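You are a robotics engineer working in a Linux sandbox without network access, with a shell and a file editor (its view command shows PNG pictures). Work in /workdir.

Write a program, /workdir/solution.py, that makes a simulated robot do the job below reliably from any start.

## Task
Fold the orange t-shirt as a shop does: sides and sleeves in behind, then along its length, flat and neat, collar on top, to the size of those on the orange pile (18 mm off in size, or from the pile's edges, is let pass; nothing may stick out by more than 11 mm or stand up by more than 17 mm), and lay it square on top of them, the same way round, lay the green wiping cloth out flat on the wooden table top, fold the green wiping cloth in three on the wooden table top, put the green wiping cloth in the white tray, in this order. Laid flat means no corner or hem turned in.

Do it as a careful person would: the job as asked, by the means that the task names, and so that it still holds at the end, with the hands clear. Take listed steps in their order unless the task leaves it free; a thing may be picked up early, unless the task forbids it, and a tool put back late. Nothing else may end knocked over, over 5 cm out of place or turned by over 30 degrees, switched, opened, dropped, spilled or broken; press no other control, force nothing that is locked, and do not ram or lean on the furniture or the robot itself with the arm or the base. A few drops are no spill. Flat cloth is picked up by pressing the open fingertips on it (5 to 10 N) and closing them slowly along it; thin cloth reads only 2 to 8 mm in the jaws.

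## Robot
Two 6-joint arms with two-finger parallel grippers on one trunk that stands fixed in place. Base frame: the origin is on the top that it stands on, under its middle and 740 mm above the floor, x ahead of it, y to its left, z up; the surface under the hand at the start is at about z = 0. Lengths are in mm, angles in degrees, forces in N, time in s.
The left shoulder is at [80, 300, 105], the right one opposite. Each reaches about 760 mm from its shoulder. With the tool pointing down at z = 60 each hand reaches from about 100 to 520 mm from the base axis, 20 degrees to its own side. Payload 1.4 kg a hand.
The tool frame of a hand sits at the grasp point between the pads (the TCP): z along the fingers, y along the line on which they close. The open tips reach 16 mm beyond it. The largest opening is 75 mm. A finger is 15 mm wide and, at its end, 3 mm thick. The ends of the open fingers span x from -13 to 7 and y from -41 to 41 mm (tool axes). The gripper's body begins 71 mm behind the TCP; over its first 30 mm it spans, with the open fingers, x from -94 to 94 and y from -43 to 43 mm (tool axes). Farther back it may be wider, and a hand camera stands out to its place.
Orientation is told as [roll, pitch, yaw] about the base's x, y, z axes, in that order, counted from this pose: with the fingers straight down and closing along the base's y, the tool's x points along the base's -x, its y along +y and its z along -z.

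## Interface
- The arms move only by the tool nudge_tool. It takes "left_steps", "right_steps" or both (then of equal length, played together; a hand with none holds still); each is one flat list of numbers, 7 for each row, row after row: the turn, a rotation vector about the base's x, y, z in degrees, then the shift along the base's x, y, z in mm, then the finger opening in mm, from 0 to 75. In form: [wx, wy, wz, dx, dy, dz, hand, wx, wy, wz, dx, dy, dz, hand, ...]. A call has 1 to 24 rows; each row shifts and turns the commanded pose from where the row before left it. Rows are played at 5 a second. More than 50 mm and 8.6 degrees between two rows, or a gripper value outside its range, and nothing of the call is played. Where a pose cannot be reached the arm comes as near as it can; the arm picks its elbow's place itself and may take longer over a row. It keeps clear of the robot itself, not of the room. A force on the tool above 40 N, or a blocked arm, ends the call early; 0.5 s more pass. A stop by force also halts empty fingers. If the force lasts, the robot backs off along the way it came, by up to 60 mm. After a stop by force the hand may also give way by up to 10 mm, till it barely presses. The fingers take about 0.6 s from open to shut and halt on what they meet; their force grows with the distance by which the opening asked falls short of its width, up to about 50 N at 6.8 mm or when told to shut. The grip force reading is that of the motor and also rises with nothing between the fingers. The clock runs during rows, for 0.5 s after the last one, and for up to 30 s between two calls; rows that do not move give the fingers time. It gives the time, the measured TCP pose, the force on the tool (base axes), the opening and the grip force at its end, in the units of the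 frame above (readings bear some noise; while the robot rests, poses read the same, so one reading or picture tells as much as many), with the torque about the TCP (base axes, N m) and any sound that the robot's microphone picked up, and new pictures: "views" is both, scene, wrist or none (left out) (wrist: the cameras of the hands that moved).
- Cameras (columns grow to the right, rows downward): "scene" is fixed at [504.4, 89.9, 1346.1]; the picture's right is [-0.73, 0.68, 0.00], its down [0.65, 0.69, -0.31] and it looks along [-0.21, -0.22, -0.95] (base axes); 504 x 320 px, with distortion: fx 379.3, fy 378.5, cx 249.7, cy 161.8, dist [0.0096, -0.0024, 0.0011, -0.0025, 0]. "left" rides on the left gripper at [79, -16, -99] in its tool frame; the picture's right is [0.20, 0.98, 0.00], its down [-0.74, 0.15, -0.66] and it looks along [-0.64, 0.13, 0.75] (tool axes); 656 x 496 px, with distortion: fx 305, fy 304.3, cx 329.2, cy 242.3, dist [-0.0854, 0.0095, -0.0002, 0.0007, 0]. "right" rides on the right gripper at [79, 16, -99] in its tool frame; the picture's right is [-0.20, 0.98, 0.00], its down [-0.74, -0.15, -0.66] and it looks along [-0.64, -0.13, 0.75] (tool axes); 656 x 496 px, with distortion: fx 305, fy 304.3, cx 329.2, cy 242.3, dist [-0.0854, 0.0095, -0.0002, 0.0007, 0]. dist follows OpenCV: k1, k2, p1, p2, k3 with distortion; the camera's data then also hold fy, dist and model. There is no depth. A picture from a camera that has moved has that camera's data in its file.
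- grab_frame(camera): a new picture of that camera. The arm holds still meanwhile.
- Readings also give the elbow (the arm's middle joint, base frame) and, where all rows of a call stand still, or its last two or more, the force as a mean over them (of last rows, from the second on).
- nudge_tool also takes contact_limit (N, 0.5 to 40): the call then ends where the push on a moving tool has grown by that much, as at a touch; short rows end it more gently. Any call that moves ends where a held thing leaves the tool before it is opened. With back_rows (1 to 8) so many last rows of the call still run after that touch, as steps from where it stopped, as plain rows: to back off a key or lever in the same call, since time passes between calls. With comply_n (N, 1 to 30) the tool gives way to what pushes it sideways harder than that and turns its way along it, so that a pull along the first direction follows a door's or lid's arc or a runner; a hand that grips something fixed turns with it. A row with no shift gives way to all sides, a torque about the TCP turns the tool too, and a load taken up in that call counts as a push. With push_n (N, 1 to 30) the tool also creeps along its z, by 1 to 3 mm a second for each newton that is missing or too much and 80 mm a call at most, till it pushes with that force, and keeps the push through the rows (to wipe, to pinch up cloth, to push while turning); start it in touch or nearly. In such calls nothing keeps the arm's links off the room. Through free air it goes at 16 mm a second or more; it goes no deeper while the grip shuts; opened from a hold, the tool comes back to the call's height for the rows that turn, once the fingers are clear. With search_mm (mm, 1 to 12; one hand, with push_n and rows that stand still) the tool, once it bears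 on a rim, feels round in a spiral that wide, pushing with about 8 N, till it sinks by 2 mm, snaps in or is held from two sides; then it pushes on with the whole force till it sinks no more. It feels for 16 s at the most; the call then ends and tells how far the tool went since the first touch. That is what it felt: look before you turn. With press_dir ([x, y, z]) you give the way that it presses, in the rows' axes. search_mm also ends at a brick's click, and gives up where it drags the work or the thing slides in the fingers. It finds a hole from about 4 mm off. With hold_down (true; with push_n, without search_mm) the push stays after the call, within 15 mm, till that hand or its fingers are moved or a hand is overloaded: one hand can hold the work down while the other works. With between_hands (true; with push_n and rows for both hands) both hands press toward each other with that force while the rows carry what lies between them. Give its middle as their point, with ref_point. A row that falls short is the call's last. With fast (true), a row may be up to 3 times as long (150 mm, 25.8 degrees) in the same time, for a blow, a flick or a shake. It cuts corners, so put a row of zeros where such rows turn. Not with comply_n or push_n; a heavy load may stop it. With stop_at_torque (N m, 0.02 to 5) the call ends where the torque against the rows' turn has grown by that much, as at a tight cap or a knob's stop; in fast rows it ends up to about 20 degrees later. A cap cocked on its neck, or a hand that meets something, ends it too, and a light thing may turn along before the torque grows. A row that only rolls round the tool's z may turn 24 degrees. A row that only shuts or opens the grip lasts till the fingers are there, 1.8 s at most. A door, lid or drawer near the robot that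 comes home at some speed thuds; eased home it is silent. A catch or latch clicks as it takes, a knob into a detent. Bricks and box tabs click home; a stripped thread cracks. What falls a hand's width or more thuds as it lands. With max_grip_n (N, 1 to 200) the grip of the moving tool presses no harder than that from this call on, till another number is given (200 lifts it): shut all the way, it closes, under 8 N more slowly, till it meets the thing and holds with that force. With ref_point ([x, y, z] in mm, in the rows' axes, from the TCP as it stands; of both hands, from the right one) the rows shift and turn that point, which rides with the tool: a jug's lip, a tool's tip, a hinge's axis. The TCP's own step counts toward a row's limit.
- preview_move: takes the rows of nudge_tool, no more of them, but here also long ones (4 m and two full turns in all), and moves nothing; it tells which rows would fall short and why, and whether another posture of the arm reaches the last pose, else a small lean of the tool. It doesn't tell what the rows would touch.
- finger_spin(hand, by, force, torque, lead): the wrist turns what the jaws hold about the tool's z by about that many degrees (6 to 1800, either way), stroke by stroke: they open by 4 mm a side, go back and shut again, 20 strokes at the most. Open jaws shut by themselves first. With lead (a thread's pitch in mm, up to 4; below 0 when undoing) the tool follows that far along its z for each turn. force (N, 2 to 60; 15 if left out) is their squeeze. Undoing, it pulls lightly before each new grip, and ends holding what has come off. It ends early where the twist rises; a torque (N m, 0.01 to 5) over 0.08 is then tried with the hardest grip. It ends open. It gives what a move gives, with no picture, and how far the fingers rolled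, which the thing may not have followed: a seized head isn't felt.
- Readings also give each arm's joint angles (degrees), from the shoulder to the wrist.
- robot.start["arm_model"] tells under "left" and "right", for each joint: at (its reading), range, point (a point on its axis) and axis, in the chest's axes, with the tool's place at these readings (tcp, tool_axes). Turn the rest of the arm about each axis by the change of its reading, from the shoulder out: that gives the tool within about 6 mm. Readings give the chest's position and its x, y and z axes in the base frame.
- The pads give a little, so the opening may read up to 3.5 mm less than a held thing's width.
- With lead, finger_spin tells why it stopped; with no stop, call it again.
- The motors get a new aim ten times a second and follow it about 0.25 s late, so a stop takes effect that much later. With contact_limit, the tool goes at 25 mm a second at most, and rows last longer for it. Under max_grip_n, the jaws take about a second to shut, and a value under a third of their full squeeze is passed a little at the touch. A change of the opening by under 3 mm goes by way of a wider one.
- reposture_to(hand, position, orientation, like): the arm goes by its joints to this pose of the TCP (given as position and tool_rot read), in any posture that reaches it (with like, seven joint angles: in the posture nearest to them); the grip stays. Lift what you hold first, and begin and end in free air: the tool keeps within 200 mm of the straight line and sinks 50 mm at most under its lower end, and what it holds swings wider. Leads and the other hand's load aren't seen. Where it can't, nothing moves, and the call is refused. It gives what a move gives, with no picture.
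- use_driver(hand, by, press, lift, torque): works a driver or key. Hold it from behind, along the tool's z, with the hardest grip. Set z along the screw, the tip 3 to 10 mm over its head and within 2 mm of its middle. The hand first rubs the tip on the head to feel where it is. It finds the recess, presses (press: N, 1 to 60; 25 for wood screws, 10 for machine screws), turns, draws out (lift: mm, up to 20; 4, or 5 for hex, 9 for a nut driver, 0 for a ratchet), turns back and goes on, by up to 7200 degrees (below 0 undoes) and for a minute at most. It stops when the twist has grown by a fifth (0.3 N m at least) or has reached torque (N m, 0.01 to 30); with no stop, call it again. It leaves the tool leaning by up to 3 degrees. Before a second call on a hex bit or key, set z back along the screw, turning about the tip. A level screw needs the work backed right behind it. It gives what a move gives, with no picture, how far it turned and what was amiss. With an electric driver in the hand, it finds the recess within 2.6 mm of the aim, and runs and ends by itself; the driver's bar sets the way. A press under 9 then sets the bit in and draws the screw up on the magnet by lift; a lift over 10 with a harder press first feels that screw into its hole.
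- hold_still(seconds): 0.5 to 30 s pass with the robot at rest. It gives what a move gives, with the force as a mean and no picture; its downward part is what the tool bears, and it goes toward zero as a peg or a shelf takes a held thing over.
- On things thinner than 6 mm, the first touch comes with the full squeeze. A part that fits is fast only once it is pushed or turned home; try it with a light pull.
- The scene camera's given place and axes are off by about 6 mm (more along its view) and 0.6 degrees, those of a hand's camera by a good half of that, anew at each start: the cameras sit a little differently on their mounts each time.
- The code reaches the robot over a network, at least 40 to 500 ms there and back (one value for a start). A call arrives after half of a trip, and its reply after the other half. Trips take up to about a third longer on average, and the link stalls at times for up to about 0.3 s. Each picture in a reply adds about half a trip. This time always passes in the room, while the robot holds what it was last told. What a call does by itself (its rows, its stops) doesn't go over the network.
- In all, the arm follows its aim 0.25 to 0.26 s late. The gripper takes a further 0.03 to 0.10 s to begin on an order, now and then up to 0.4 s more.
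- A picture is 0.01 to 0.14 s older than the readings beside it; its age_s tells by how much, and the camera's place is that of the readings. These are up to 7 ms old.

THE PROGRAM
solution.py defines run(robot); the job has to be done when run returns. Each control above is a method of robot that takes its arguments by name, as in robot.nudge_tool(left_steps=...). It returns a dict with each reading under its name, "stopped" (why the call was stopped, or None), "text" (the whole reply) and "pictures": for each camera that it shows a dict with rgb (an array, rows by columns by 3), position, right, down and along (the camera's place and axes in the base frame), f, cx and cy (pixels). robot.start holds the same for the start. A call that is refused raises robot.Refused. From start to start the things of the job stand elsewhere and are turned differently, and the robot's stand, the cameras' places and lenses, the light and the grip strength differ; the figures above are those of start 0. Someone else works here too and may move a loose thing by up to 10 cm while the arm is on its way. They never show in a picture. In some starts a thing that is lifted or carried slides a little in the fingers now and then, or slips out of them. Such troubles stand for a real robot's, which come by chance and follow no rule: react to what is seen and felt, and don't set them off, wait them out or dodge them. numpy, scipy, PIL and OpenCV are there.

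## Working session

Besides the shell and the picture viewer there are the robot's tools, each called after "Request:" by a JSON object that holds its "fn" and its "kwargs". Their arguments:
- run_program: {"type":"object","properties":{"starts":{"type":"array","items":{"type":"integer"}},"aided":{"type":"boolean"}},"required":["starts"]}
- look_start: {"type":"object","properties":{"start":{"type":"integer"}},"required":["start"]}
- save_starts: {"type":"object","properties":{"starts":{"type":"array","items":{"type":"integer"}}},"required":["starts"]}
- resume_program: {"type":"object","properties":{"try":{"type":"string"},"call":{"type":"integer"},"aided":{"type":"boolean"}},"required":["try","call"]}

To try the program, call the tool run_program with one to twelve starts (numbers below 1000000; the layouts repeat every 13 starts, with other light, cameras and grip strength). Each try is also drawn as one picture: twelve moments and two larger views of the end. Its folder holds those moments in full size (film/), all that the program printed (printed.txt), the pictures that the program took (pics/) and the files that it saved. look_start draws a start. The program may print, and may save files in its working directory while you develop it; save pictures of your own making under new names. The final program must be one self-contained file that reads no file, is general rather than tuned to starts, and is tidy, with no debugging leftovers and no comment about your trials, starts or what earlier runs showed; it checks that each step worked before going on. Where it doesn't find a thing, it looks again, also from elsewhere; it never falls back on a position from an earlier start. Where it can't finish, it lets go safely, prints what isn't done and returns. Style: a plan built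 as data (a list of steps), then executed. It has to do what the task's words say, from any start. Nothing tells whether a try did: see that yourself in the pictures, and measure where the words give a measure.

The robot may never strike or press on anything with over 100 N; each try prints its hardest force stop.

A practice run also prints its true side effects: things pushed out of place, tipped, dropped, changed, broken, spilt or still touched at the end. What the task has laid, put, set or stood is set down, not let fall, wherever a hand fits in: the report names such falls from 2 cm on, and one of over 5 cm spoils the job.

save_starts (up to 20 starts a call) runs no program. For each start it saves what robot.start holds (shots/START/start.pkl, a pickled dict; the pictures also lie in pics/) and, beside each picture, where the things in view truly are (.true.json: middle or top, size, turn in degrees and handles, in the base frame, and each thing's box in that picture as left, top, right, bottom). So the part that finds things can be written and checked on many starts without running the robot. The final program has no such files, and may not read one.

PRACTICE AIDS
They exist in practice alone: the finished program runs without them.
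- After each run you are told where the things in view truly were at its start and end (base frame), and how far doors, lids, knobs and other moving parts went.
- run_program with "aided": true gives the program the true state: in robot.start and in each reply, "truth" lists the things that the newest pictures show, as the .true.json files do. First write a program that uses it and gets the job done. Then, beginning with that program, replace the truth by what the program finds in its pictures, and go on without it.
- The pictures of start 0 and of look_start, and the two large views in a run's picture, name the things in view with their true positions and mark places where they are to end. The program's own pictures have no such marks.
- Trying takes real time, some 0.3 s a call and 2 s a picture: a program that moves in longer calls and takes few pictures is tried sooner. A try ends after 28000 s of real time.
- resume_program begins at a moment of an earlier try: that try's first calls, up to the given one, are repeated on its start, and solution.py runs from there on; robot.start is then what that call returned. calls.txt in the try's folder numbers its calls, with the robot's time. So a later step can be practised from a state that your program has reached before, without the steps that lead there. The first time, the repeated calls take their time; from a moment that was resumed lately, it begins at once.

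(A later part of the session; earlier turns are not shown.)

```bash
cd /workdir; cat src/c_rig.py src/d_see.py
```

```text
# ------------------------------------------------------------------ motion

class Pose:
    def __init__(self, tip, tool, opening=None):
        self.tip, self.tool, self.opening = np.array(tip, float), np.array(tool, float), opening

    @property
    def tcp(self):
        return self.tip - self.tool @ TIP

    def shifted(self, by, opening=None):
        return Pose(self.tip + by, self.tool, self.opening if opening is None else opening)

    def toward(self, other, share):
        spin = Rotation.from_rotvec(turn_between(self.tool, other.tool) * share, degrees=True).as_matrix()
        return Pose(self.tip + (other.tip - self.tip) * share, spin @ self.tool,
                    self.opening + (other.opening - self.opening) * share)


class Offsets:
    """How far the scene camera's map lies from each hand's readings, learnt from the hand cameras.

    A Gaussian process: both hands share the scene camera's error, and each adds its own.
    """

    MIDDLE = np.array([400.0, -200.0])

    def __init__(self):
        self.samples = []

    def add(self, side, xy, shift):
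        self.samples.append((side, np.array(xy), np.array(shift)))

    def covariance(self, side_a, a, side_b, b):
        linear = 0.018 ** 2 * ((a - self.MIDDLE) @ (b - self.MIDDLE))
        own = 5 ** 2 + linear + 3 ** 2 * math.exp(-np.sum((a - b) ** 2) / (2 * 150 ** 2))
        return 12 ** 2 + linear + (side_a == side_b) * own

    def at(self, side, xy):
        """The shift from reading to map there, and how unsure it is."""
        if not self.samples:
            return np.zeros(2), 18.0
        xy = np.array(xy[:2], float)
        known = np.array([[self.covariance(*a[:2], *b[:2]) for b in self.samples] for a in self.samples])
        link = np.array([self.covariance(side, xy, *a[:2]) for a in self.samples])
        weights = np.linalg.solve(known + 9 * np.eye(len(link)), link)
        doubt = max(self.covariance(side, xy, side, xy) - weights @ link, 0)
        return weights @ np.array([a[2] for a in self.samples]), math.sqrt(doubt + 25)

    def to_arm(self, side, xy):
        return np.array(xy[:2]) - self.at(side, xy)[0]


PARKED = {"left": 0.0, "right": -85.0}


class Rig:
    """Both arms: keeps the commanded poses and turns paths into rows."""

    def __init__(self, robot):
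        self.robot, self.reply = robot, dict(robot.start)
        self.arms = {side: Arm(side, robot.start) for side in SIDES}
        self.aim = {side: self.read(side) for side in SIDES}
        self.adrift = set()
        self.offsets = Offsets()

    def read(self, side):
        tool = Rotation.from_euler("xyz", self.reply[side + "_tool_rot"], degrees=True).as_matrix() @ FINGERS_DOWN
        tip = np.array(self.reply[side + "_position"]) + tool @ TIP
        return Pose(tip, tool, float(np.clip(self.reply[side + "_grip_width"], 0, 75)))

    def rows_along(self, paths, speed, grip_speed):
        """One pose a row for each hand; the hands pass their waypoints together."""
        rows = {side: [] for side in paths}
        last = {side: self.aim[side] for side in paths}
        for k in range(max(map(len, paths.values()))):
            goals, count = {}, 1
            for side, path in paths.items():
                goal, old = path[min(k, len(path) - 1)], last[side]
                goal = goals[side] = Pose(goal.tip, goal.tool, old.opening if goal.opening is None else goal.opening)
                count = max(count, np.linalg.norm(goal.tcp - old.tcp) / min(speed / 5, 120),
                            np.linalg.norm(turn_between(old.tool, goal.tool)) / np.clip(speed / 25, 8, 20),
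                            abs(goal.opening - old.opening) / (grip_speed / 5))
            count = math.ceil(count - 1e-6)
            for side, goal in goals.items():
                for n in range(count):
                    row = last[side].toward(goal, (n + 1) / count)
                    rows[side].append(Pose(*self.arms[side].nearest(row.tip, row.tool), row.opening))
            last = goals
        return rows

    def move(self, paths, speed=200.0, grip_speed=150.0, **options):
        """Plays the waypoints of one hand or both. Tells why it stopped early, else None."""
        rows = self.rows_along(paths, speed, grip_speed)
        count = len(next(iter(rows.values())))
        for first in range(0, count, 24):
            steps = {}
            for side in rows:
                poses = [self.aim[side]] + rows[side][first:first + 24]
                steps[side + "_steps"] = [[*turn_between(a.tool, b.tool), *(b.tcp - a.tcp), min(max(b.opening, 0), 75)]
                                          for a, b in zip(poses, poses[1:])]
                self.aim[side] = poses[-1]
            table = np.vstack(list(steps.values()))
            extra = dict(options)
            if np.linalg.norm(table[:, :3], axis=1).max() > 8.5 or np.linalg.norm(table[:, 3:6], axis=1).max() > 49.5:
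                extra["fast"] = True
            self.reply = self.robot.nudge_tool(**{k: [float(v) for row in t for v in row] for k, t in steps.items()}, **extra)
            short = [line for line in self.reply["text"].splitlines() if "out of reach" in line]
            if self.reply["stopped"] or short:
                for side in rows:
                    here = self.read(side)
                    self.aim[side] = Pose(here.tip, here.tool, self.aim[side].opening)
                self.adrift |= set(rows)
                return self.reply["stopped"] or short[0]
        return None

    def pose(self, side, xy, z, heading=None, opening=None, lean=0.0, roll=0.0):
        """A pose with the fingers as steep as the arm allows, but leaning by at least `lean`."""
        arm, tip = self.arms[side], at_height(xy, z)
        heading = arm.outward(tip) if heading is None else heading
        return Pose(tip, tool_axes(heading, arm.easy_lean(tip, heading, roll, lean), roll), opening)

    def tilted(self, side, xy, z, tool, opening=None):
        """A pose with the given axes, tilted as far as its reach demands."""
        tip = at_height(xy, z)
        return Pose(tip, self.arms[side].eased(tip, tool), opening)

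    def contact(self, side, xy):
        """What the tip's height reads when it touches the table; the arm sags as it stretches."""
        return 2 + 6 * (np.linalg.norm(np.asarray(xy)[:2] - self.arms[side].base[:2]) / 600) ** 2

    def pressing(self, side, pose, newtons):
        return Pose(*self.arms[side].pushing(pose.tip, pose.tool, -newtons * UP), pose.opening)

    def by_joints(self, side, start, goal, count):
        """Waypoints from one pose to another, straight in the joints, which keeps them within reach."""
        arm = self.arms[side]
        q0, q1 = arm.solve(start.tip, start.tool)[0], arm.solve(goal.tip, goal.tool)[0]
        return [Pose(*arm.frames(q0 + (q1 - q0) * (k + 1) / count)[2:], goal.opening) for k in range(count)]

    def travel(self, goals, **options):
        """Free moves from poses above the work to others."""
        count = 1
        for side, goal in goals.items():
            arm, start = self.arms[side], self.aim[side]
            swing = np.abs(arm.solve(goal.tip, goal.tool)[0] - arm.solve(start.tip, start.tool)[0]).max()
            count = max(count, math.ceil(np.linalg.norm(goal.tip - start.tip) / 80), math.ceil(swing / 16))
        paths = {side: self.by_joints(side, self.aim[side], goal, count) for side, goal in goals.items()}
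        return self.move(paths, speed=600, grip_speed=400, **options)

    def park(self, sides=SIDES):
        """Draws the arms back from the table's middle, out of the scene camera's way."""
        goals = {side: self.pose(side, self.arms[side].base[:2] + 200 * along(PARKED[side]), 200) for side in sides}
        goals = {side: goal for side, goal in goals.items() if np.linalg.norm(goal.tip - self.aim[side].tip) > 1}
        if goals:
            self.travel(goals)
        for side in self.adrift & set(goals):
            goal = goals[side]
            joints = np.insert(self.arms[side].solve(goal.tip, goal.tool)[0], 2, 0.0)
            angles = Rotation.from_matrix(goal.tool @ FINGERS_DOWN).as_euler("xyz", degrees=True)
            self.reply = self.robot.reposture_to(hand=side, position=goal.tcp.tolist(), orientation=angles.tolist(),
                                                 like=joints.tolist())
            self.aim[side] = Pose(goal.tip, goal.tool, self.aim[side].opening)
            self.adrift.discard(side)

    def look(self, name):
        picture = Picture(self.robot.grab_frame(camera=name)["pictures"][name])
        if name in SIDES:
            picture.hide_gripper(self.read(name))
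        return picture


# ------------------------------------------------------------------ seeing

TABLE = Grid((-80, 820), (-820, 480), 2.0)
CLOTH_Z = 3.0
FINGER = [(x, y, z) for z, xs, ys in ((16, (4, -10), (0, 3)), (-55, (16, -42), (0, 26)), (-72, (16, -42), (0, 26)))
          for x in xs for y in ys]
GRIPPER_BODY = [(x, y, z) for x in (-40, 15) for y in (-52, 52) for z in (-72, -100)]


class Picture(Camera):
    """A camera's picture with its colours sorted: a score above zero means cloth of that colour."""

    def __init__(self, picture):
        super().__init__(picture)
        smooth = cv2.GaussianBlur(self.rgb.astype(np.float32), (0, 0), 0.6)
        logs = np.log(smooth + 6)
        self.bright = smooth.max(axis=2)
        self.red, self.yellow = logs[..., 0] - logs[..., 1], logs[..., 1] - logs[..., 2]
        warm = self.red[(self.bright > 70) & (self.yellow > 0.2) & (self.red > 0.05)]
        split = 0.38
        for _ in range(4):
            low, high = warm[warm < split], warm[warm >= split]
            if min(len(low), len(high)) > 500:
                split = float(np.clip((np.median(low) + np.median(high)) / 2, 0.32, 0.44))
        self.score = {"orange": np.minimum(self.red - split, self.yellow - 0.25), "green": -0.2 - self.red}
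        self.wood = (self.red > -0.2) & (self.red < split) & (self.yellow > 0.1) & (self.bright > 55)
        self.hidden = np.zeros(self.wood.shape, np.uint8)

    def hide_gripper(self, pose):
        """Marks what the fingers and the gripper's body cover in a hand camera's picture."""
        parts = [[(x, sign * (pose.opening / 2 + y), z) for x, y, z in FINGER] for sign in (1, -1)] + [GRIPPER_BODY]
        for part in parts:
            pixels = self.project(pose.tcp + np.array(part) @ pose.tool.T)
            cv2.fillConvexPoly(self.hidden, cv2.convexHull(pixels[pixels[:, 0] > -5000].astype(np.int32)), 1)
        self.hidden = cv2.dilate(self.hidden, disc(14))

    def patches(self, colour, level, least_area):
        """The areas of that colour on the table map, largest first."""
        mask = (TABLE.draw(self, self.score[colour], level) > 0).astype(np.uint8)
        labels, _ = ndimage.label(cv2.morphologyEx(mask, cv2.MORPH_OPEN, disc(1)))
        areas = np.bincount(labels.ravel())[1:] * TABLE.cell ** 2
        return [Patch(labels == k + 1, colour, level) for k in np.argsort(-areas) if areas[k] >= least_area]

    def edge_pixels(self, colour):
        """Pixels where cloth of that colour borders on bare wood."""
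        cloth = cv2.morphologyEx((self.score[colour] > 0).astype(np.uint8), cv2.MORPH_OPEN, disc(2))
        wood = cv2.morphologyEx(self.wood.astype(np.uint8), cv2.MORPH_OPEN, disc(2))
        dark = cv2.dilate((self.bright < 40).astype(np.uint8), disc(5))
        rim = (cloth > cv2.erode(cloth, disc(1))) & (cv2.dilate(wood, disc(3)) > 0) & (dark == 0) & (self.hidden == 0)
        rows, cols = np.nonzero(rim)
        return np.column_stack([cols, rows]).astype(float)


def disc(radius):
    return cv2.getStructuringElement(cv2.MORPH_ELLIPSE, (2 * radius + 1, 2 * radius + 1))


class Patch:
    """A connected area on the table map."""

    pose = doubt = np.zeros(0)

    def __init__(self, mask, colour, level, grid=TABLE):
        self.mask, self.colour, self.level, self.grid = ndimage.binary_fill_holes(mask), colour, level, grid
        rows, cols = np.nonzero(self.mask)
        self.points = grid.to_base(np.column_stack([cols, rows]))
        self.area = len(rows) * grid.cell ** 2
        self.centre = self.points.mean(axis=0)
        inside = self.mask.astype(np.uint8)
        contour = max(cv2.findContours(inside, cv2.RETR_EXTERNAL, cv2.CHAIN_APPROX_NONE)[0], key=len)
        self.outline = grid.to_base(contour[:, 0])
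        inner, outer = (cv2.distanceTransform(m, cv2.DIST_L2, cv2.DIST_MASK_PRECISE) for m in (inside, 1 - inside))
        self.field = cv2.GaussianBlur(np.where(self.mask, 0.5 - inner, outer - 0.5).astype(float), (0, 0), 1.0) * grid.cell

    def distance(self, xy, eye=None, pose=None):
        """How far points lie outside the patch; below zero inside."""
        cells = self.grid.to_cells(np.reshape(xy, (-1, 2)))
        return ndimage.map_coordinates(self.field, [cells[:, 1], cells[:, 0]], order=1, mode="nearest")


class Frame:
    """A place and a heading on the table: u runs along the heading, v to its left."""

    def __init__(self, origin, heading):
        self.origin, self.heading = np.array(origin, float), wrap(heading)
        self.axes = np.array([along(heading), along(heading + 90)])

    def local(self, xy):
        return (np.asarray(xy) - self.origin) @ self.axes.T

    def place(self, u, v):
        return self.origin + np.array([u, v]) @ self.axes


def fit_line(points):
    """Offset and slope of v over u through the points, heeding outliers little."""
    u, v = np.asarray(points, float).T
    weights = np.ones(len(u))
    for _ in range(6):
        slope, offset = np.polyfit(u, v, 1, w=weights)
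        weights = 1 / np.sqrt(1 + ((v - offset - slope * u) / 3) ** 2)
    return offset, slope


def box_frame(patch, heading):
    """The middle and axis of a roughly oblong patch, within 45 degrees of `heading`, its length and its width."""
    centre, _, angle = cv2.minAreaRect(patch.outline.astype(np.float32))
    frame = Frame(centre, heading + wrap(angle - heading, 90))
    for _ in range(2):
        local = frame.local(patch.outline)
        low, high = local[:, 0].min(), local[:, 0].max()
        inset = min(35, (high - low) / 4)
        sides = local[(local[:, 0] > low + inset) & (local[:, 0] < high - inset)]
        left, right = fit_line(sides[sides[:, 1] > 0]), fit_line(sides[sides[:, 1] < 0])
        frame = Frame(frame.place((low + high) / 2, (left[0] + right[0]) / 2),
                      frame.heading + math.degrees((left[1] + right[1]) / 2))
    return frame, np.ptp(frame.local(patch.outline)[:, 0]), left[0] - right[0]


class Block:
    """An upright prism on the table whose outline is known and whose pose (x, y, heading) is sought."""

    doubt = np.array([25.0, 25.0, 8.0])

    def __init__(self, colour, half_outline, foot, level):
        half = np.array(half_outline, float)
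        self.colour, self.foot, self.level = colour, foot, level
        self.shape, self.pose = np.vstack([half, half[::-1] * [1, -1]]), None
        self.length, self.width = np.ptp(self.shape, axis=0)

    @property
    def frame(self):
        return Frame(self.pose[:2], self.pose[2])

    def distance(self, xy, eye, pose):
        """How far points on the top's level lie outside the prism as it looks from the eye."""
        frame = Frame(pose[:2], pose[2])
        eye_xy = frame.local(eye[:2])
        foot = eye_xy + (self.shape - eye_xy) * (eye[2] - self.level) / (eye[2] - self.foot)
        sides = spatial.ConvexHull(np.vstack([self.shape, foot])).equations
        return (frame.local(xy) @ sides[:, :2].T + sides[:, 2]).max(axis=1)

    def search(self, inside, outside, headings):
        """Takes the pose that best agrees with two masks of the table map; gives the share of it that was seen."""
        evidence = (inside.astype(np.float32) - outside)[::2, ::2]
        reach = int(np.linalg.norm(self.shape, axis=1).max() / (2 * TABLE.cell)) + 10
        best = -math.inf
        for heading in headings:
            cells = reach - (self.shape @ Frame((0, 0), heading).axes)[:, ::-1] / (2 * TABLE.cell)
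            body = cv2.fillPoly(np.zeros((2 * reach + 1,) * 2, np.uint8), [np.round(cells).astype(np.int32)], 1)
            ring = cv2.dilate(body, disc(4)) - body
            votes = cv2.filter2D(evidence, -1, body - 0.5 * ring.astype(np.float32), borderType=cv2.BORDER_CONSTANT)
            row, col = np.unravel_index(np.argmax(votes), votes.shape)
            if votes[row, col] / body.sum() > best:
                best, self.pose = votes[row, col] / body.sum(), np.array([*TABLE.to_base([2 * col, 2 * row]), heading])
        return best


class Sighting:
    """The edges of one colour in a picture, as rays from a camera whose pose is only roughly known.

    Its error is a shift and a turn about `pivot`. The shift takes a hand's readings to the map.
    """

    def __init__(self, picture, colour, pivot=None, shift=(0, 0), spread=0.0):
        pixels = picture.edge_pixels(colour)
        self.rays = picture.rays(pixels) if len(pixels) else np.zeros((0, 3))
        self.position, self.spread, self.fit = picture.position, spread, 0.0
        self.pivot = picture.position if pivot is None else pivot
        self.error = np.array([*shift, 0, 0, 0, 0], float)
        self.doubt = np.full(6, 1e-3) if pivot is None else np.array([spread, spread, 5, 2.5, 2.5, 2.0])

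    @property
    def shift(self):
        return self.error[:2]

    def cast(self, level, error=None, chosen=slice(None)):
        """Where the rays meet a level, and the eye that they come from."""
        error = self.error if error is None else error
        spin = Rotation.from_rotvec(error[3:], degrees=True).as_matrix()
        eye, rays = self.pivot + error[:3] + spin @ (self.position - self.pivot), self.rays[chosen] @ spin.T
        return (eye + rays * ((level - eye[2]) / np.minimum(rays[:, 2:], -0.05)))[:, :2], eye


def align(thing, sightings):
    """Fits sightings to a patch or a block; a block's pose is fitted with them. Sets each one's share that fits."""
    parts = []
    for sighting in sightings:
        points, eye = sighting.cast(thing.level)
        if len(points) >= 30:
            by_hand = sighting.spread > 0
            far = np.linalg.norm(points - sighting.pivot[:2], axis=1) * by_hand
            gate = 25 + 1.5 * sighting.spread + 0.1 * far
            chosen = np.nonzero((far < 330) & (np.abs(thing.distance(points, eye, thing.pose)) < gate))[0]
            if len(chosen) >= 30:
                chosen = chosen[::max(1, len(chosen) // 300)]
                parts.append((sighting, chosen, 1.5 + far[chosen] / 100 + 1.5 * (not by_hand)))
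    if not parts:
        return

    def gaps(values, k):
        sighting, chosen, noise = parts[k]
        return thing.distance(*sighting.cast(thing.level, values[6 * k:6 * k + 6], chosen), values[6 * len(parts):]) / noise

    def misfit(values, reach):
        every = [gaps(values, k) for k in range(len(parts))]
        softened = [math.sqrt(40 / len(e)) * np.sign(e) * reach * np.sqrt(np.log1p((e / reach) ** 2)) for e in every]
        return np.concatenate(softened + [(values - prior) / doubt])

    values = prior = np.concatenate([part[0].error for part in parts] + [thing.pose])
    doubt = np.concatenate([part[0].doubt for part in parts] + [thing.doubt])
    for reach in (8.0, 3.0, 1.5):
        values = optimize.least_squares(misfit, values, x_scale=doubt, max_nfev=20, args=(reach,)).x
    for k, (sighting, _, _) in enumerate(parts):
        sighting.error, sighting.fit = values[6 * k:6 * k + 6], float(np.mean(np.abs(gaps(values, k)) < 2))
    thing.pose = values[6 * len(parts):]


def shirt_frame(patch):
    """The mirror axis of a spread shirt, from the top of its shoulders toward its hem, and its misfit."""
    outline = patch.outline[::3]

    def misfit(v):
        frame = Frame(patch.centre + v[1] * along(v[0] + 90), v[0])
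        return patch.distance(frame.origin + (frame.local(outline) * [1, -1]) @ frame.axes)

    start = min(np.arange(0, 180, 3.0), key=lambda heading: np.abs(misfit([heading, 0])).mean())
    fit = optimize.least_squares(misfit, [start, 0.0], loss="soft_l1", f_scale=3).x
    frame = Frame(patch.centre + fit[1] * along(fit[0] + 90), fit[0])
    local = frame.local(patch.outline)
    if local[np.argmax(np.abs(local[:, 1])), 0] > 0:
        frame = Frame(frame.origin, frame.heading + 180)
    top = frame.local(patch.outline)[:, 0].min()
    return Frame(frame.place(top, 0), frame.heading), float(np.abs(misfit(fit)).mean())


def cuff_of(patch, frame, sign):
    """The outer tip and the lower corner of the sleeve on the side `sign` of the frame."""
    local = frame.local(patch.outline) * [1, sign]
    length = local[:, 0].max()
    body = np.median(local[(local[:, 0] > 0.6 * length) & (local[:, 0] < 0.9 * length) & (local[:, 1] > 0), 1])
    sleeve = local[local[:, 1] > body + 20]
    tip, corner = sleeve[np.argmax(sleeve[:, 1])], sleeve[np.argmax(sleeve @ [1, 0.4])]
    return frame.place(*(tip * [1, sign])), frame.place(*(corner * [1, sign]))
```

```bash
cd /workdir; cat src/e_hand.py src/f_shirt.py
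```

```text
# ---------------------------------------------------------------- handling

HOVER = 42.0
HELD = 0.6


class Setback(Exception):
    """A step did not work out; it may be tried again."""


def check(condition, otherwise):
    if not condition:
        raise Setback(otherwise)


def on_edge(xy, normal):
    """Finds the edge that faces `normal` near a point."""
    frame = Frame(xy, normal)

    def locate(points):
        local = frame.local(points)
        near = local[(np.abs(local[:, 1]) < 14) & (np.abs(local[:, 0]) < 30), 0]
        return frame.place(np.median(near), 0) if len(near) >= 5 else None
    return locate


def by_corner(xy, normal, toward, back):
    """Finds the point of that edge that lies `back` short of the corner in the direction `toward`."""
    def locate(points):
        edge = on_edge(xy, normal)(points)
        end = None if edge is None else on_edge(edge - 20 * along(normal) + back * along(toward), toward)(points)
        return edge if end is None else edge + ((end - edge) @ along(toward) - back) * along(toward)
    return locate


def at_tip(xy, normal):
    """Finds the outermost point toward `normal` near a point."""
    def locate(points):
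        near = points[np.linalg.norm(points - xy, axis=1) < 35]
        reach = near @ along(normal)
        return near[reach > reach.max() - 2].mean(axis=0) if len(near) >= 12 else None
    return locate


class Grip:
    """A pinch: one finger starts on the table outside the edge, and the jaws meet `bite` inside it."""

    def __init__(self, edge, normal, bite, heading, locate=None, lean=None, inward=None, roll=0.0, span=None):
        self.edge, self.normal, self.bite, self.heading = np.array(edge), normal, bite, heading
        self.locate, self.lean = locate or on_edge(edge, normal), lean
        self.inward = -along(normal) if inward is None else along(inward)
        self.roll, self.span = roll, span or bite + 8
        self.pose = self.shift = None

    @property
    def jaws(self):
        """Where the jaws meet, on the map."""
        return self.edge + self.bite * self.inward


def sight(rig, side, colour):
    tip = rig.read(side).tip
    return Sighting(rig.look(side), colour, tip, *rig.offsets.at(side, tip))


def learn(rig, side, sighting):
    log("reg", side, sighting.pivot, "pred", rig.offsets.at(side, sighting.pivot)[0], sighting.error, round(sighting.fit, 2))  #dev
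    if sighting.fit > 0.6:
        rig.offsets.add(side, sighting.pivot[:2] + sighting.shift, sighting.shift)


def carry(rig, paths, **options):
    """Moves hands that hold cloth."""
    stop = rig.move(paths, **options)
    show(rig, "carry", paths)  #dev
    check(stop is None, stop)


def pinch(rig, patch, grips, force=5.0):
    """Takes hold of a cloth's edge with one hand or both, and leaves in each grip the pose that holds it."""
    tools = {}
    for side, grip in grips.items():
        grip.shift = rig.offsets.at(side, grip.jaws)[0]
        roll = -grip.roll * np.sign(along(grip.heading + 90) @ along(grip.normal))
        lean = grip.lean if grip.lean is not None else max(
            rig.arms[side].easy_lean(at_height(grip.jaws - grip.shift, z), grip.heading, roll, most=46) for z in (5, HOVER + 15))
        tools[side] = tool_axes(grip.heading, lean, roll)

    def pose(side, shut, height=0.0):
        grip, tool = grips[side], tools[side]
        outer = tool[:, 1] * np.sign(tool[:2, 1] @ along(grip.normal))
        xy = grip.jaws - grip.shift + (0 if shut else grip.bite + 8) * unit(outer[:2])
        opening = 0 if shut else grip.span
        return Pose(at_height(xy, rig.contact(side, xy) + height) - outer * opening / 2, tool, opening)

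    stop = rig.travel({side: pose(side, False, HOVER) for side in grips})
    show(rig, "above", grips)  #dev
    check(stop is None, stop)
    for side, grip in grips.items():
        sighting = sight(rig, side, patch.colour)
        align(patch, [sighting])
        learn(rig, side, sighting)
        edge = grip.locate(sighting.cast(patch.level)[0])
        log("edge", side, grip.edge, edge)  #dev
        check(edge is not None or sighting.fit > 0.6, "the cloth is not where it was seen")
        grip.edge, grip.shift = grip.edge if edge is None else edge, sighting.shift
    rig.move({side: [pose(side, False, 26), pose(side, False, 14)] for side in grips})
    lag = {side: np.clip(rig.read(side).tip - rig.aim[side].tip, -12, 12) * [1, 1, 0] for side in grips}
    show(rig, "low", grips)  #dev
    rig.move({side: [pose(side, False).shifted(-lag[side]), rig.pressing(side, pose(side, False).shifted(-lag[side]), 0.8 * force)]
              for side in grips})
    show(rig, "press", grips); [wrist(rig, s, "press") for s in grips]  #dev
    rig.move({side: [rig.pressing(side, pose(side, True).shifted(-lag[side]), force)] for side in grips}, grip_speed=35, speed=60)
    show(rig, "shut", grips); [wrist(rig, s, "shut") for s in grips]  #dev
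    for side, grip in grips.items():
        grip.pose = pose(side, True)
    rig.move({side: [grip.pose.shifted(8 * UP)] for side, grip in grips.items()})
    show(rig, "held", grips)  #dev
    if min(rig.read(side).opening for side in grips) < HELD:
        let_go(rig, {side: grip.normal for side, grip in grips.items()})
        raise Setback("the fingers shut on nothing")


def let_go(rig, ways, opening=22.0, slide=30.0):
    """Opens each hand and draws it away from the cloth, first level toward the heading given, then up."""
    def path(side):
        start, way = rig.aim[side], at_height(along(ways[side]), 0)
        rise = abs(start.tool[2, 1]) * opening / 2
        return [start.shifted(way + rise * UP, opening), start.shifted(slide * way + (rise + 2) * UP, opening),
                start.shifted((slide + 6) * way + 55 * UP, opening)]

    if rig.move({side: path(side) for side in ways}, grip_speed=60, speed=120):
        rig.move({side: path(side) for side in ways}, grip_speed=60, speed=120)
    show(rig, "free", ways)  #dev


def settle(rig, goals, speed=80.0):
    """Corrects the hands once for what their readings lag behind the goals, sideways."""
    lag = {side: np.clip(rig.read(side).tip - goal.tip, -15, 15) * [1, 1, 0] for side, goal in goals.items()}
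    if max(np.linalg.norm(v) for v in lag.values()) > 3:
        carry(rig, {side: [rig.aim[side].shifted(-lag[side])] for side in goals}, speed=speed)


def ease(t):
    return (1 - math.cos(math.pi * t)) / 2


# --------------------------------------------------------------- the shirt

PILE_OUTLINE = ((122, 88), (100, 96), (50, 103), (-10, 107), (-75, 108), (-102, 98), (-120, 84))
STRIP_Z, PACKET_Z = 9.0, 13.0
HANDED = {"left": 1, "right": -1}


class Job:
    """What is known so far about the things on the table."""

    def __init__(self):
        self.pile = Block("orange", PILE_OUTLINE, 6.0, 33.0)
        self.pile_top = 41.0
        self.shirt_at = self.axis = self.green = None


def find_shirt(rig, job, level):
    rig.park()
    picture = rig.look("scene")
    report(rig, picture, "orange t-shirt", level)  #dev
    found = picture.patches("orange", level, 3000)
    large = [patch for patch in found if patch.area > 25000]
    check(large, "the shirt is not in sight")
    shirt = large[0] if job.shirt_at is None else min(large, key=lambda patch: np.linalg.norm(patch.centre - job.shirt_at))
    job.shirt_at = shirt.centre
    find_pile(job, picture, shirt)
    return shirt


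def find_pile(job, picture, shirt):
    pile = job.pile
    others = [patch.mask for patch in picture.patches("orange", pile.level, 3000) if shirt.distance(patch.centre)[0] > 0]
    check(others, "the pile is not in sight")
    inside = np.any(others, axis=0)
    wood = TABLE.draw(picture, picture.wood.astype(np.uint8), pile.level, cv2.INTER_NEAREST) > 0
    pile.search(inside, wood & ~inside, np.arange(-42, 43, 3))
    align(pile, [Sighting(picture, "orange")])


def side_of(patch, frame, u, sign):
    """How far the patch reaches from the frame's axis at u, on the side `sign`."""
    local = frame.local(patch.outline)
    return (local[np.abs(local[:, 0] - u) < 8, 1] * sign).max(initial=0)


def fold_edge(rig, line, sign):
    """Offset and slope of a side fold's edge from its line, outward; None if the arm hides too much of it."""
    picture = rig.look("scene")
    local = line.local(picture.on_level(picture.edge_pixels("orange"), STRIP_Z)) * [1, sign]
    local = local[(local[:, 0] > 60) & (local[:, 0] < 470) & (np.abs(local[:, 1] - 8) < 38)]
    if len(local) < 18 or np.ptp(local[:, 0]) < 160:
        return None
    offset, slope = fit_line(local)
    return offset + 2, slope


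def fold_side(rig, job, sign, half=98.0, roll=45.0, drop=9.0):
    """Takes a sleeve by its cuff and lays it over in a low arc, which draws the body's side along."""
    shirt = find_shirt(rig, job, CLOTH_Z)
    if job.axis is None or sign > 0:
        job.axis = shirt_frame(shirt)[0]
    axis, side, short = job.axis, "right", 18.0
    tip, corner = cuff_of(shirt, axis, sign)
    normal = heading_of(corner - tip) + 90 * sign
    grip = Grip((tip + corner) / 2, normal, 28, min(wrap(normal + 90), wrap(normal - 90), key=abs))
    pinch(rig, shirt, {side: grip}, 6.0)

    line = Frame(axis.place(0, sign * half), axis.heading)
    u, v = line.local(grip.jaws)
    start, z = grip.pose.tip[:2], grip.pose.tip[2]
    end, inward = rig.offsets.to_arm(side, line.place(u, -v + sign * short)), -sign * line.axes[1]
    heading = wrap(2 * line.heading - grip.heading)
    carry(rig, {side: [rig.pose(side, start + (end - start) * ease(t), z + 10 + 6 * t + 0.38 * abs(v) * math.sin(math.pi * t),
                                grip.heading + wrap(heading - grip.heading) * ease(t), 0, roll=sign * roll * min(1, 1.5 * ease(t)))
                       for t in np.linspace(0.1, 1, 10)]})
    for gain in (0.8, 1.0):
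        edge = fold_edge(rig, line, sign)
        log("fold edge", edge)  #dev
        if edge is None:
            end = end + inward * short * (gain < 1)
            break
        offset, slope = edge
        end = end + inward * max(2 * gain * (offset + slope * u), -4) - line.axes[0] * 1.6 * slope * abs(v)
        carry(rig, {side: [rig.pose(side, end, z + (16 if gain < 1 else drop), heading, 0, roll=sign * roll)]}, speed=80)
    carry(rig, {side: [rig.pose(side, end, z + drop, heading, 0, roll=sign * roll)]}, speed=80)
    let_go(rig, {side: heading - 90 * sign}, 20, 55)
    rig.move({side: [rig.pose(side, end + [-70, 0], 60, 0, 70)]}, speed=300, grip_speed=400); wrist(rig, side, "after")  #dev


def swing_strip(rig, job):
    """Slides the hem end of the folded strip to the left, to where both hands reach both of its ends."""
    side = "right"
    for _ in range(4):
        strip = find_shirt(rig, job, STRIP_Z)
        frame, length, width = box_frame(strip, job.axis.heading)
        job.axis = Frame(frame.place(-length / 2, 0), frame.heading)
        near = np.linalg.norm(job.axis.place(42, -width / 2 + 10) - rig.arms["right"].base[:2])
        far = np.linalg.norm(job.axis.place(length - 45, width / 2 - 10) - rig.arms["left"].base[:2])
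        log("strip", job.axis.origin, round(job.axis.heading, 1), round(length), round(width), "near", round(near), "far", round(far), profile(strip, job.axis))  #dev
        if near > 182 and far < 685:
            return
        goal = strip_goal(rig, job, length, width)
        spot = (0.75 * length, width / 2 - 25)
        start, end = (rig.offsets.to_arm(side, f.place(*spot)) for f in (job.axis, goal))
        end = end + 6 * unit(end - start)
        heading = rig.arms[side].outward(start)
        poses = [rig.pose(side, xy, rig.contact(side, xy), heading + t * (goal.heading - frame.heading), 0)
                 for t in np.linspace(0, 1, 6) for xy in [start + (end - start) * t]]
        rig.travel({side: poses[0].shifted(50 * UP)})
        rig.move({side: [poses[0]] + [rig.pressing(side, pose, 5.0) for pose in poses] + [poses[-1].shifted(50 * UP)]}, speed=120)
        job.shirt_at = goal.place(length / 2, 0)
    raise Setback("the strip does not lie within reach of both hands")


def strip_goal(rig, job, length, width):
    """The strip turned about its collar end as far as the pile lets it, up to a good reach."""
    pivot, pile = job.axis.place(0.15 * length, 0), job.pile
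    for heading in np.arange(0, 24.0):
        goal = Frame(pivot - 0.15 * length * along(heading), heading)
        while np.linalg.norm(goal.place(42, -width / 2 + 10) - rig.arms["right"].base[:2]) < 200:
            goal = Frame(goal.place(3, 0), heading)
        edge = np.array([goal.place(u, width / 2) for u in np.linspace(0, length, 12)])
        gap = pile.distance(edge, at_height(pile.pose, 1000), pile.pose).min()
        if gap < 45 or np.linalg.norm(goal.place(length - 45, width / 2 - 10) - rig.arms["left"].base[:2]) < 645:
            break
    return goal


def side_grips(patch, frame, bite, back, roll=0.0, span=None):
    """A grip for each hand on the two long edges, close to the end where the frame's origin is."""
    grips = {}
    for side, sign in HANDED.items():
        normal = frame.heading + 90 * sign
        edge = frame.place(18 + back, sign * side_of(patch, frame, 18 + back, sign))
        grips[side] = Grip(edge, normal, bite, frame.heading, by_corner(edge, normal, frame.heading + 180, back), roll=roll, span=span)
    return grips


def held_tool(side, heading, spin=0.0, tilt=0.0):
    """A hand on a side edge, turned about the upright by `spin` and leaning outward by `tilt`."""
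    sign = HANDED[side]
    return turn(at_height(along(heading), 0), -sign * tilt) @ tool_axes(heading + sign * spin)


def fold_length(rig, job, height=120.0, spin=70.0, tilt=35.0, bite=22, beyond=4.0):
    """Both hands take the shoulders and lay them on the hem."""
    strip = find_shirt(rig, job, STRIP_Z)
    frame, length, _ = box_frame(strip, job.axis.heading)
    frame = Frame(frame.place(-length / 2, 0), frame.heading)
    grips = side_grips(strip, frame, bite, 22)
    pinch(rig, strip, grips)
    local = {side: frame.local(grip.jaws) for side, grip in grips.items()}
    middle = (side_of(strip, frame, length - 40, 1) - side_of(strip, frame, length - 40, -1)) / 2
    half = (local["left"][1] - local["right"][1]) / 2
    log("jaws", local, middle, half)  #dev
    ends = {side: rig.offsets.to_arm(side, frame.place(length + beyond - local[side][0], middle + sign * half))
            for side, sign in HANDED.items()}

    def pose(side, t):
        start = grips[side].pose.tip
        z = start[2] + 10 + 16 * t + (height - 20) * max(math.sin(math.pi * t), 0) ** 0.7
        tool = held_tool(side, frame.heading, spin * min(1, 2 * t), tilt * min(1, 4 * t))
        return rig.tilted(side, start[:2] + (ends[side] - start[:2]) * ease(t), z, tool, 0)

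    carry(rig, {side: [pose(side, t) for t in np.linspace(0, 1, 15)[1:]] for side in SIDES}, speed=190)
    settle(rig, {side: pose(side, 1) for side in SIDES})
    snap(rig, "land"); [wrist(rig, s, "land") for s in SIDES]; log("clear", [round(clearance(rig.read(s))) for s in SIDES])  #dev
    let_go(rig, {side: frame.heading + 45 * sign for side, sign in HANDED.items()})
    job.axis, job.shirt_at = frame, frame.place(0.75 * length, 0)


def turn_round(rig, job, bite=32, lift=10.0):
    """Tows the packet by its fold through a half circle, so that its collar end comes to face the robot."""
    packet, side = find_shirt(rig, job, PACKET_Z), "right"
    frame, length, width = box_frame(packet, job.axis.heading)
    log("packet", frame.origin, round(frame.heading, 1), round(length), round(width))  #dev
    edge = on_edge(frame.place(-length / 2, 0), frame.heading + 180)(packet.outline)
    check(edge is not None, "the packet has no straight fold")
    grip = Grip(edge, frame.heading + 180, bite, frame.heading - 88)
    pinch(rig, packet, {side: grip})
    radius, goal, final = 170.0, np.array([385.0, -215.0]), 368.0
    axle = grip.pose.tip[:2] + radius * along(frame.heading)
    course = heading_of(goal - axle) % 360
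    stations = [(axle, a) for a in np.linspace(frame.heading + 180, course, 3)]
    stations += [(axle + (goal - axle) * t, course) for t in np.linspace(0.2, 1, 5)]
    stations += [(goal, a) for a in np.linspace(course, final, 14)[1:]]
    carry(rig, {side: [rig.tilted(side, centre + radius * along(a), grip.pose.tip[2] + lift, tool_axes(a - 268), 0)
                       for centre, a in stations]}, speed=200)
    wrist(rig, side, "towed")  #dev
    let_go(rig, {side: final}, 30, 12)
    job.axis, job.shirt_at = Frame(goal, final), goal + 60 * along(final)


def stack(rig, job, bite=30, roll=0.0, span=None, tilt=30.0, back=24, spin=0.0):
    """Both hands lift the packet by its open end, hang it over the pile's far edge and lay it down toward the robot."""
    packet, pile = find_shirt(rig, job, PACKET_Z), job.pile
    frame, length, width = box_frame(packet, job.axis.heading)
    log("packet", frame.origin, round(frame.heading, 1), round(length), round(width))  #dev
    spots = {side: pile.frame.place(-pile.length / 2 + 50, sign * 85) for side, sign in HANDED.items()}
    rig.travel({side: rig.tilted(side, rig.offsets.to_arm(side, spots[side]), job.pile_top + 75,
                                 held_tool(side, pile.pose[2], 0, 15), 70) for side in SIDES})
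    sightings = {side: sight(rig, side, "orange") for side in SIDES}
    align(pile, list(sightings.values()))
    [(learn(rig, s, sightings[s]), wrist(rig, s, "pile")) for s in SIDES]; log("pile", pile.pose, [t for t in rig.reply.get("truth", []) if t["name"].startswith("folded")])  #dev
    rig.travel({side: rig.pose(side, rig.aim[side].tip[:2] + [-20, -130], 120, 0) for side in SIDES})

    start = Frame(frame.place(-length / 2, 0), frame.heading)
    grips = side_grips(packet, start, bite, back, roll, span)
    pinch(rig, packet, grips)
    local = {side: frame.local(grip.jaws) for side, grip in grips.items()}
    log("jaws", local)  #dev
    hang = length / 2 - np.mean([at[0] for at in local.values()])
    target = pile.frame

    def on_table(side, ahead, z, lean):
        return rig.tilted(side, grips[side].pose.tip[:2] + ahead * along(frame.heading), z, held_tool(side, frame.heading, 0, lean), 0)

    def on_pile(side, ahead, z):
        xy = target.place(local[side][0] + ahead, local[side][1]) - sightings[side].shift
        return rig.tilted(side, xy, job.pile_top + z, held_tool(side, target.heading, spin, tilt), 0)

    carry(rig, {side: [on_table(side, 15, 90, tilt), on_table(side, 70, 170, tilt), on_table(side, 130, hang + 15, tilt),
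                       on_table(side, 130, hang + 85, tilt)] for side in SIDES}, speed=170)
    snap(rig, "hang"); [wrist(rig, s, "hang") for s in SIDES]  #dev
    far, arm = hang + 15, rig.arms["right"]
    while far > hang / 2 and arm.solve(*(lambda pose: (pose.tip, pose.tool))(on_pile("right", far, hang + 30)))[1] < 4:
        far -= 5
    log("far", round(far), "hang", round(hang))  #dev
    carry(rig, {side: [on_pile(side, far - 90, hang + 45), on_pile(side, far, hang + 35)] for side in SIDES}, speed=220)
    snap(rig, "over")  #dev
    carry(rig, {side: [on_pile(side, far - 8, hang - 5), on_pile(side, far - 22, hang - 35)]
                + [on_pile(side, (far - 22) * (1 - t), 14 + (hang - 49) * (1 - t) ** 1.6) for t in np.linspace(0.2, 1, 5)]
                for side in SIDES}, speed=150)
    settle(rig, {side: on_pile(side, 0, 14) for side in SIDES})
    [wrist(rig, s, "laid") for s in SIDES]  #dev
    let_go(rig, {side: target.heading + 100 * sign for side, sign in HANDED.items()})
    rig.travel({s: rig.pose(s, target.place(-110, g * 130), 170, None, 70) for s, g in HANDED.items()}); [wrist(rig, s, "done") for s in SIDES]  #dev
```

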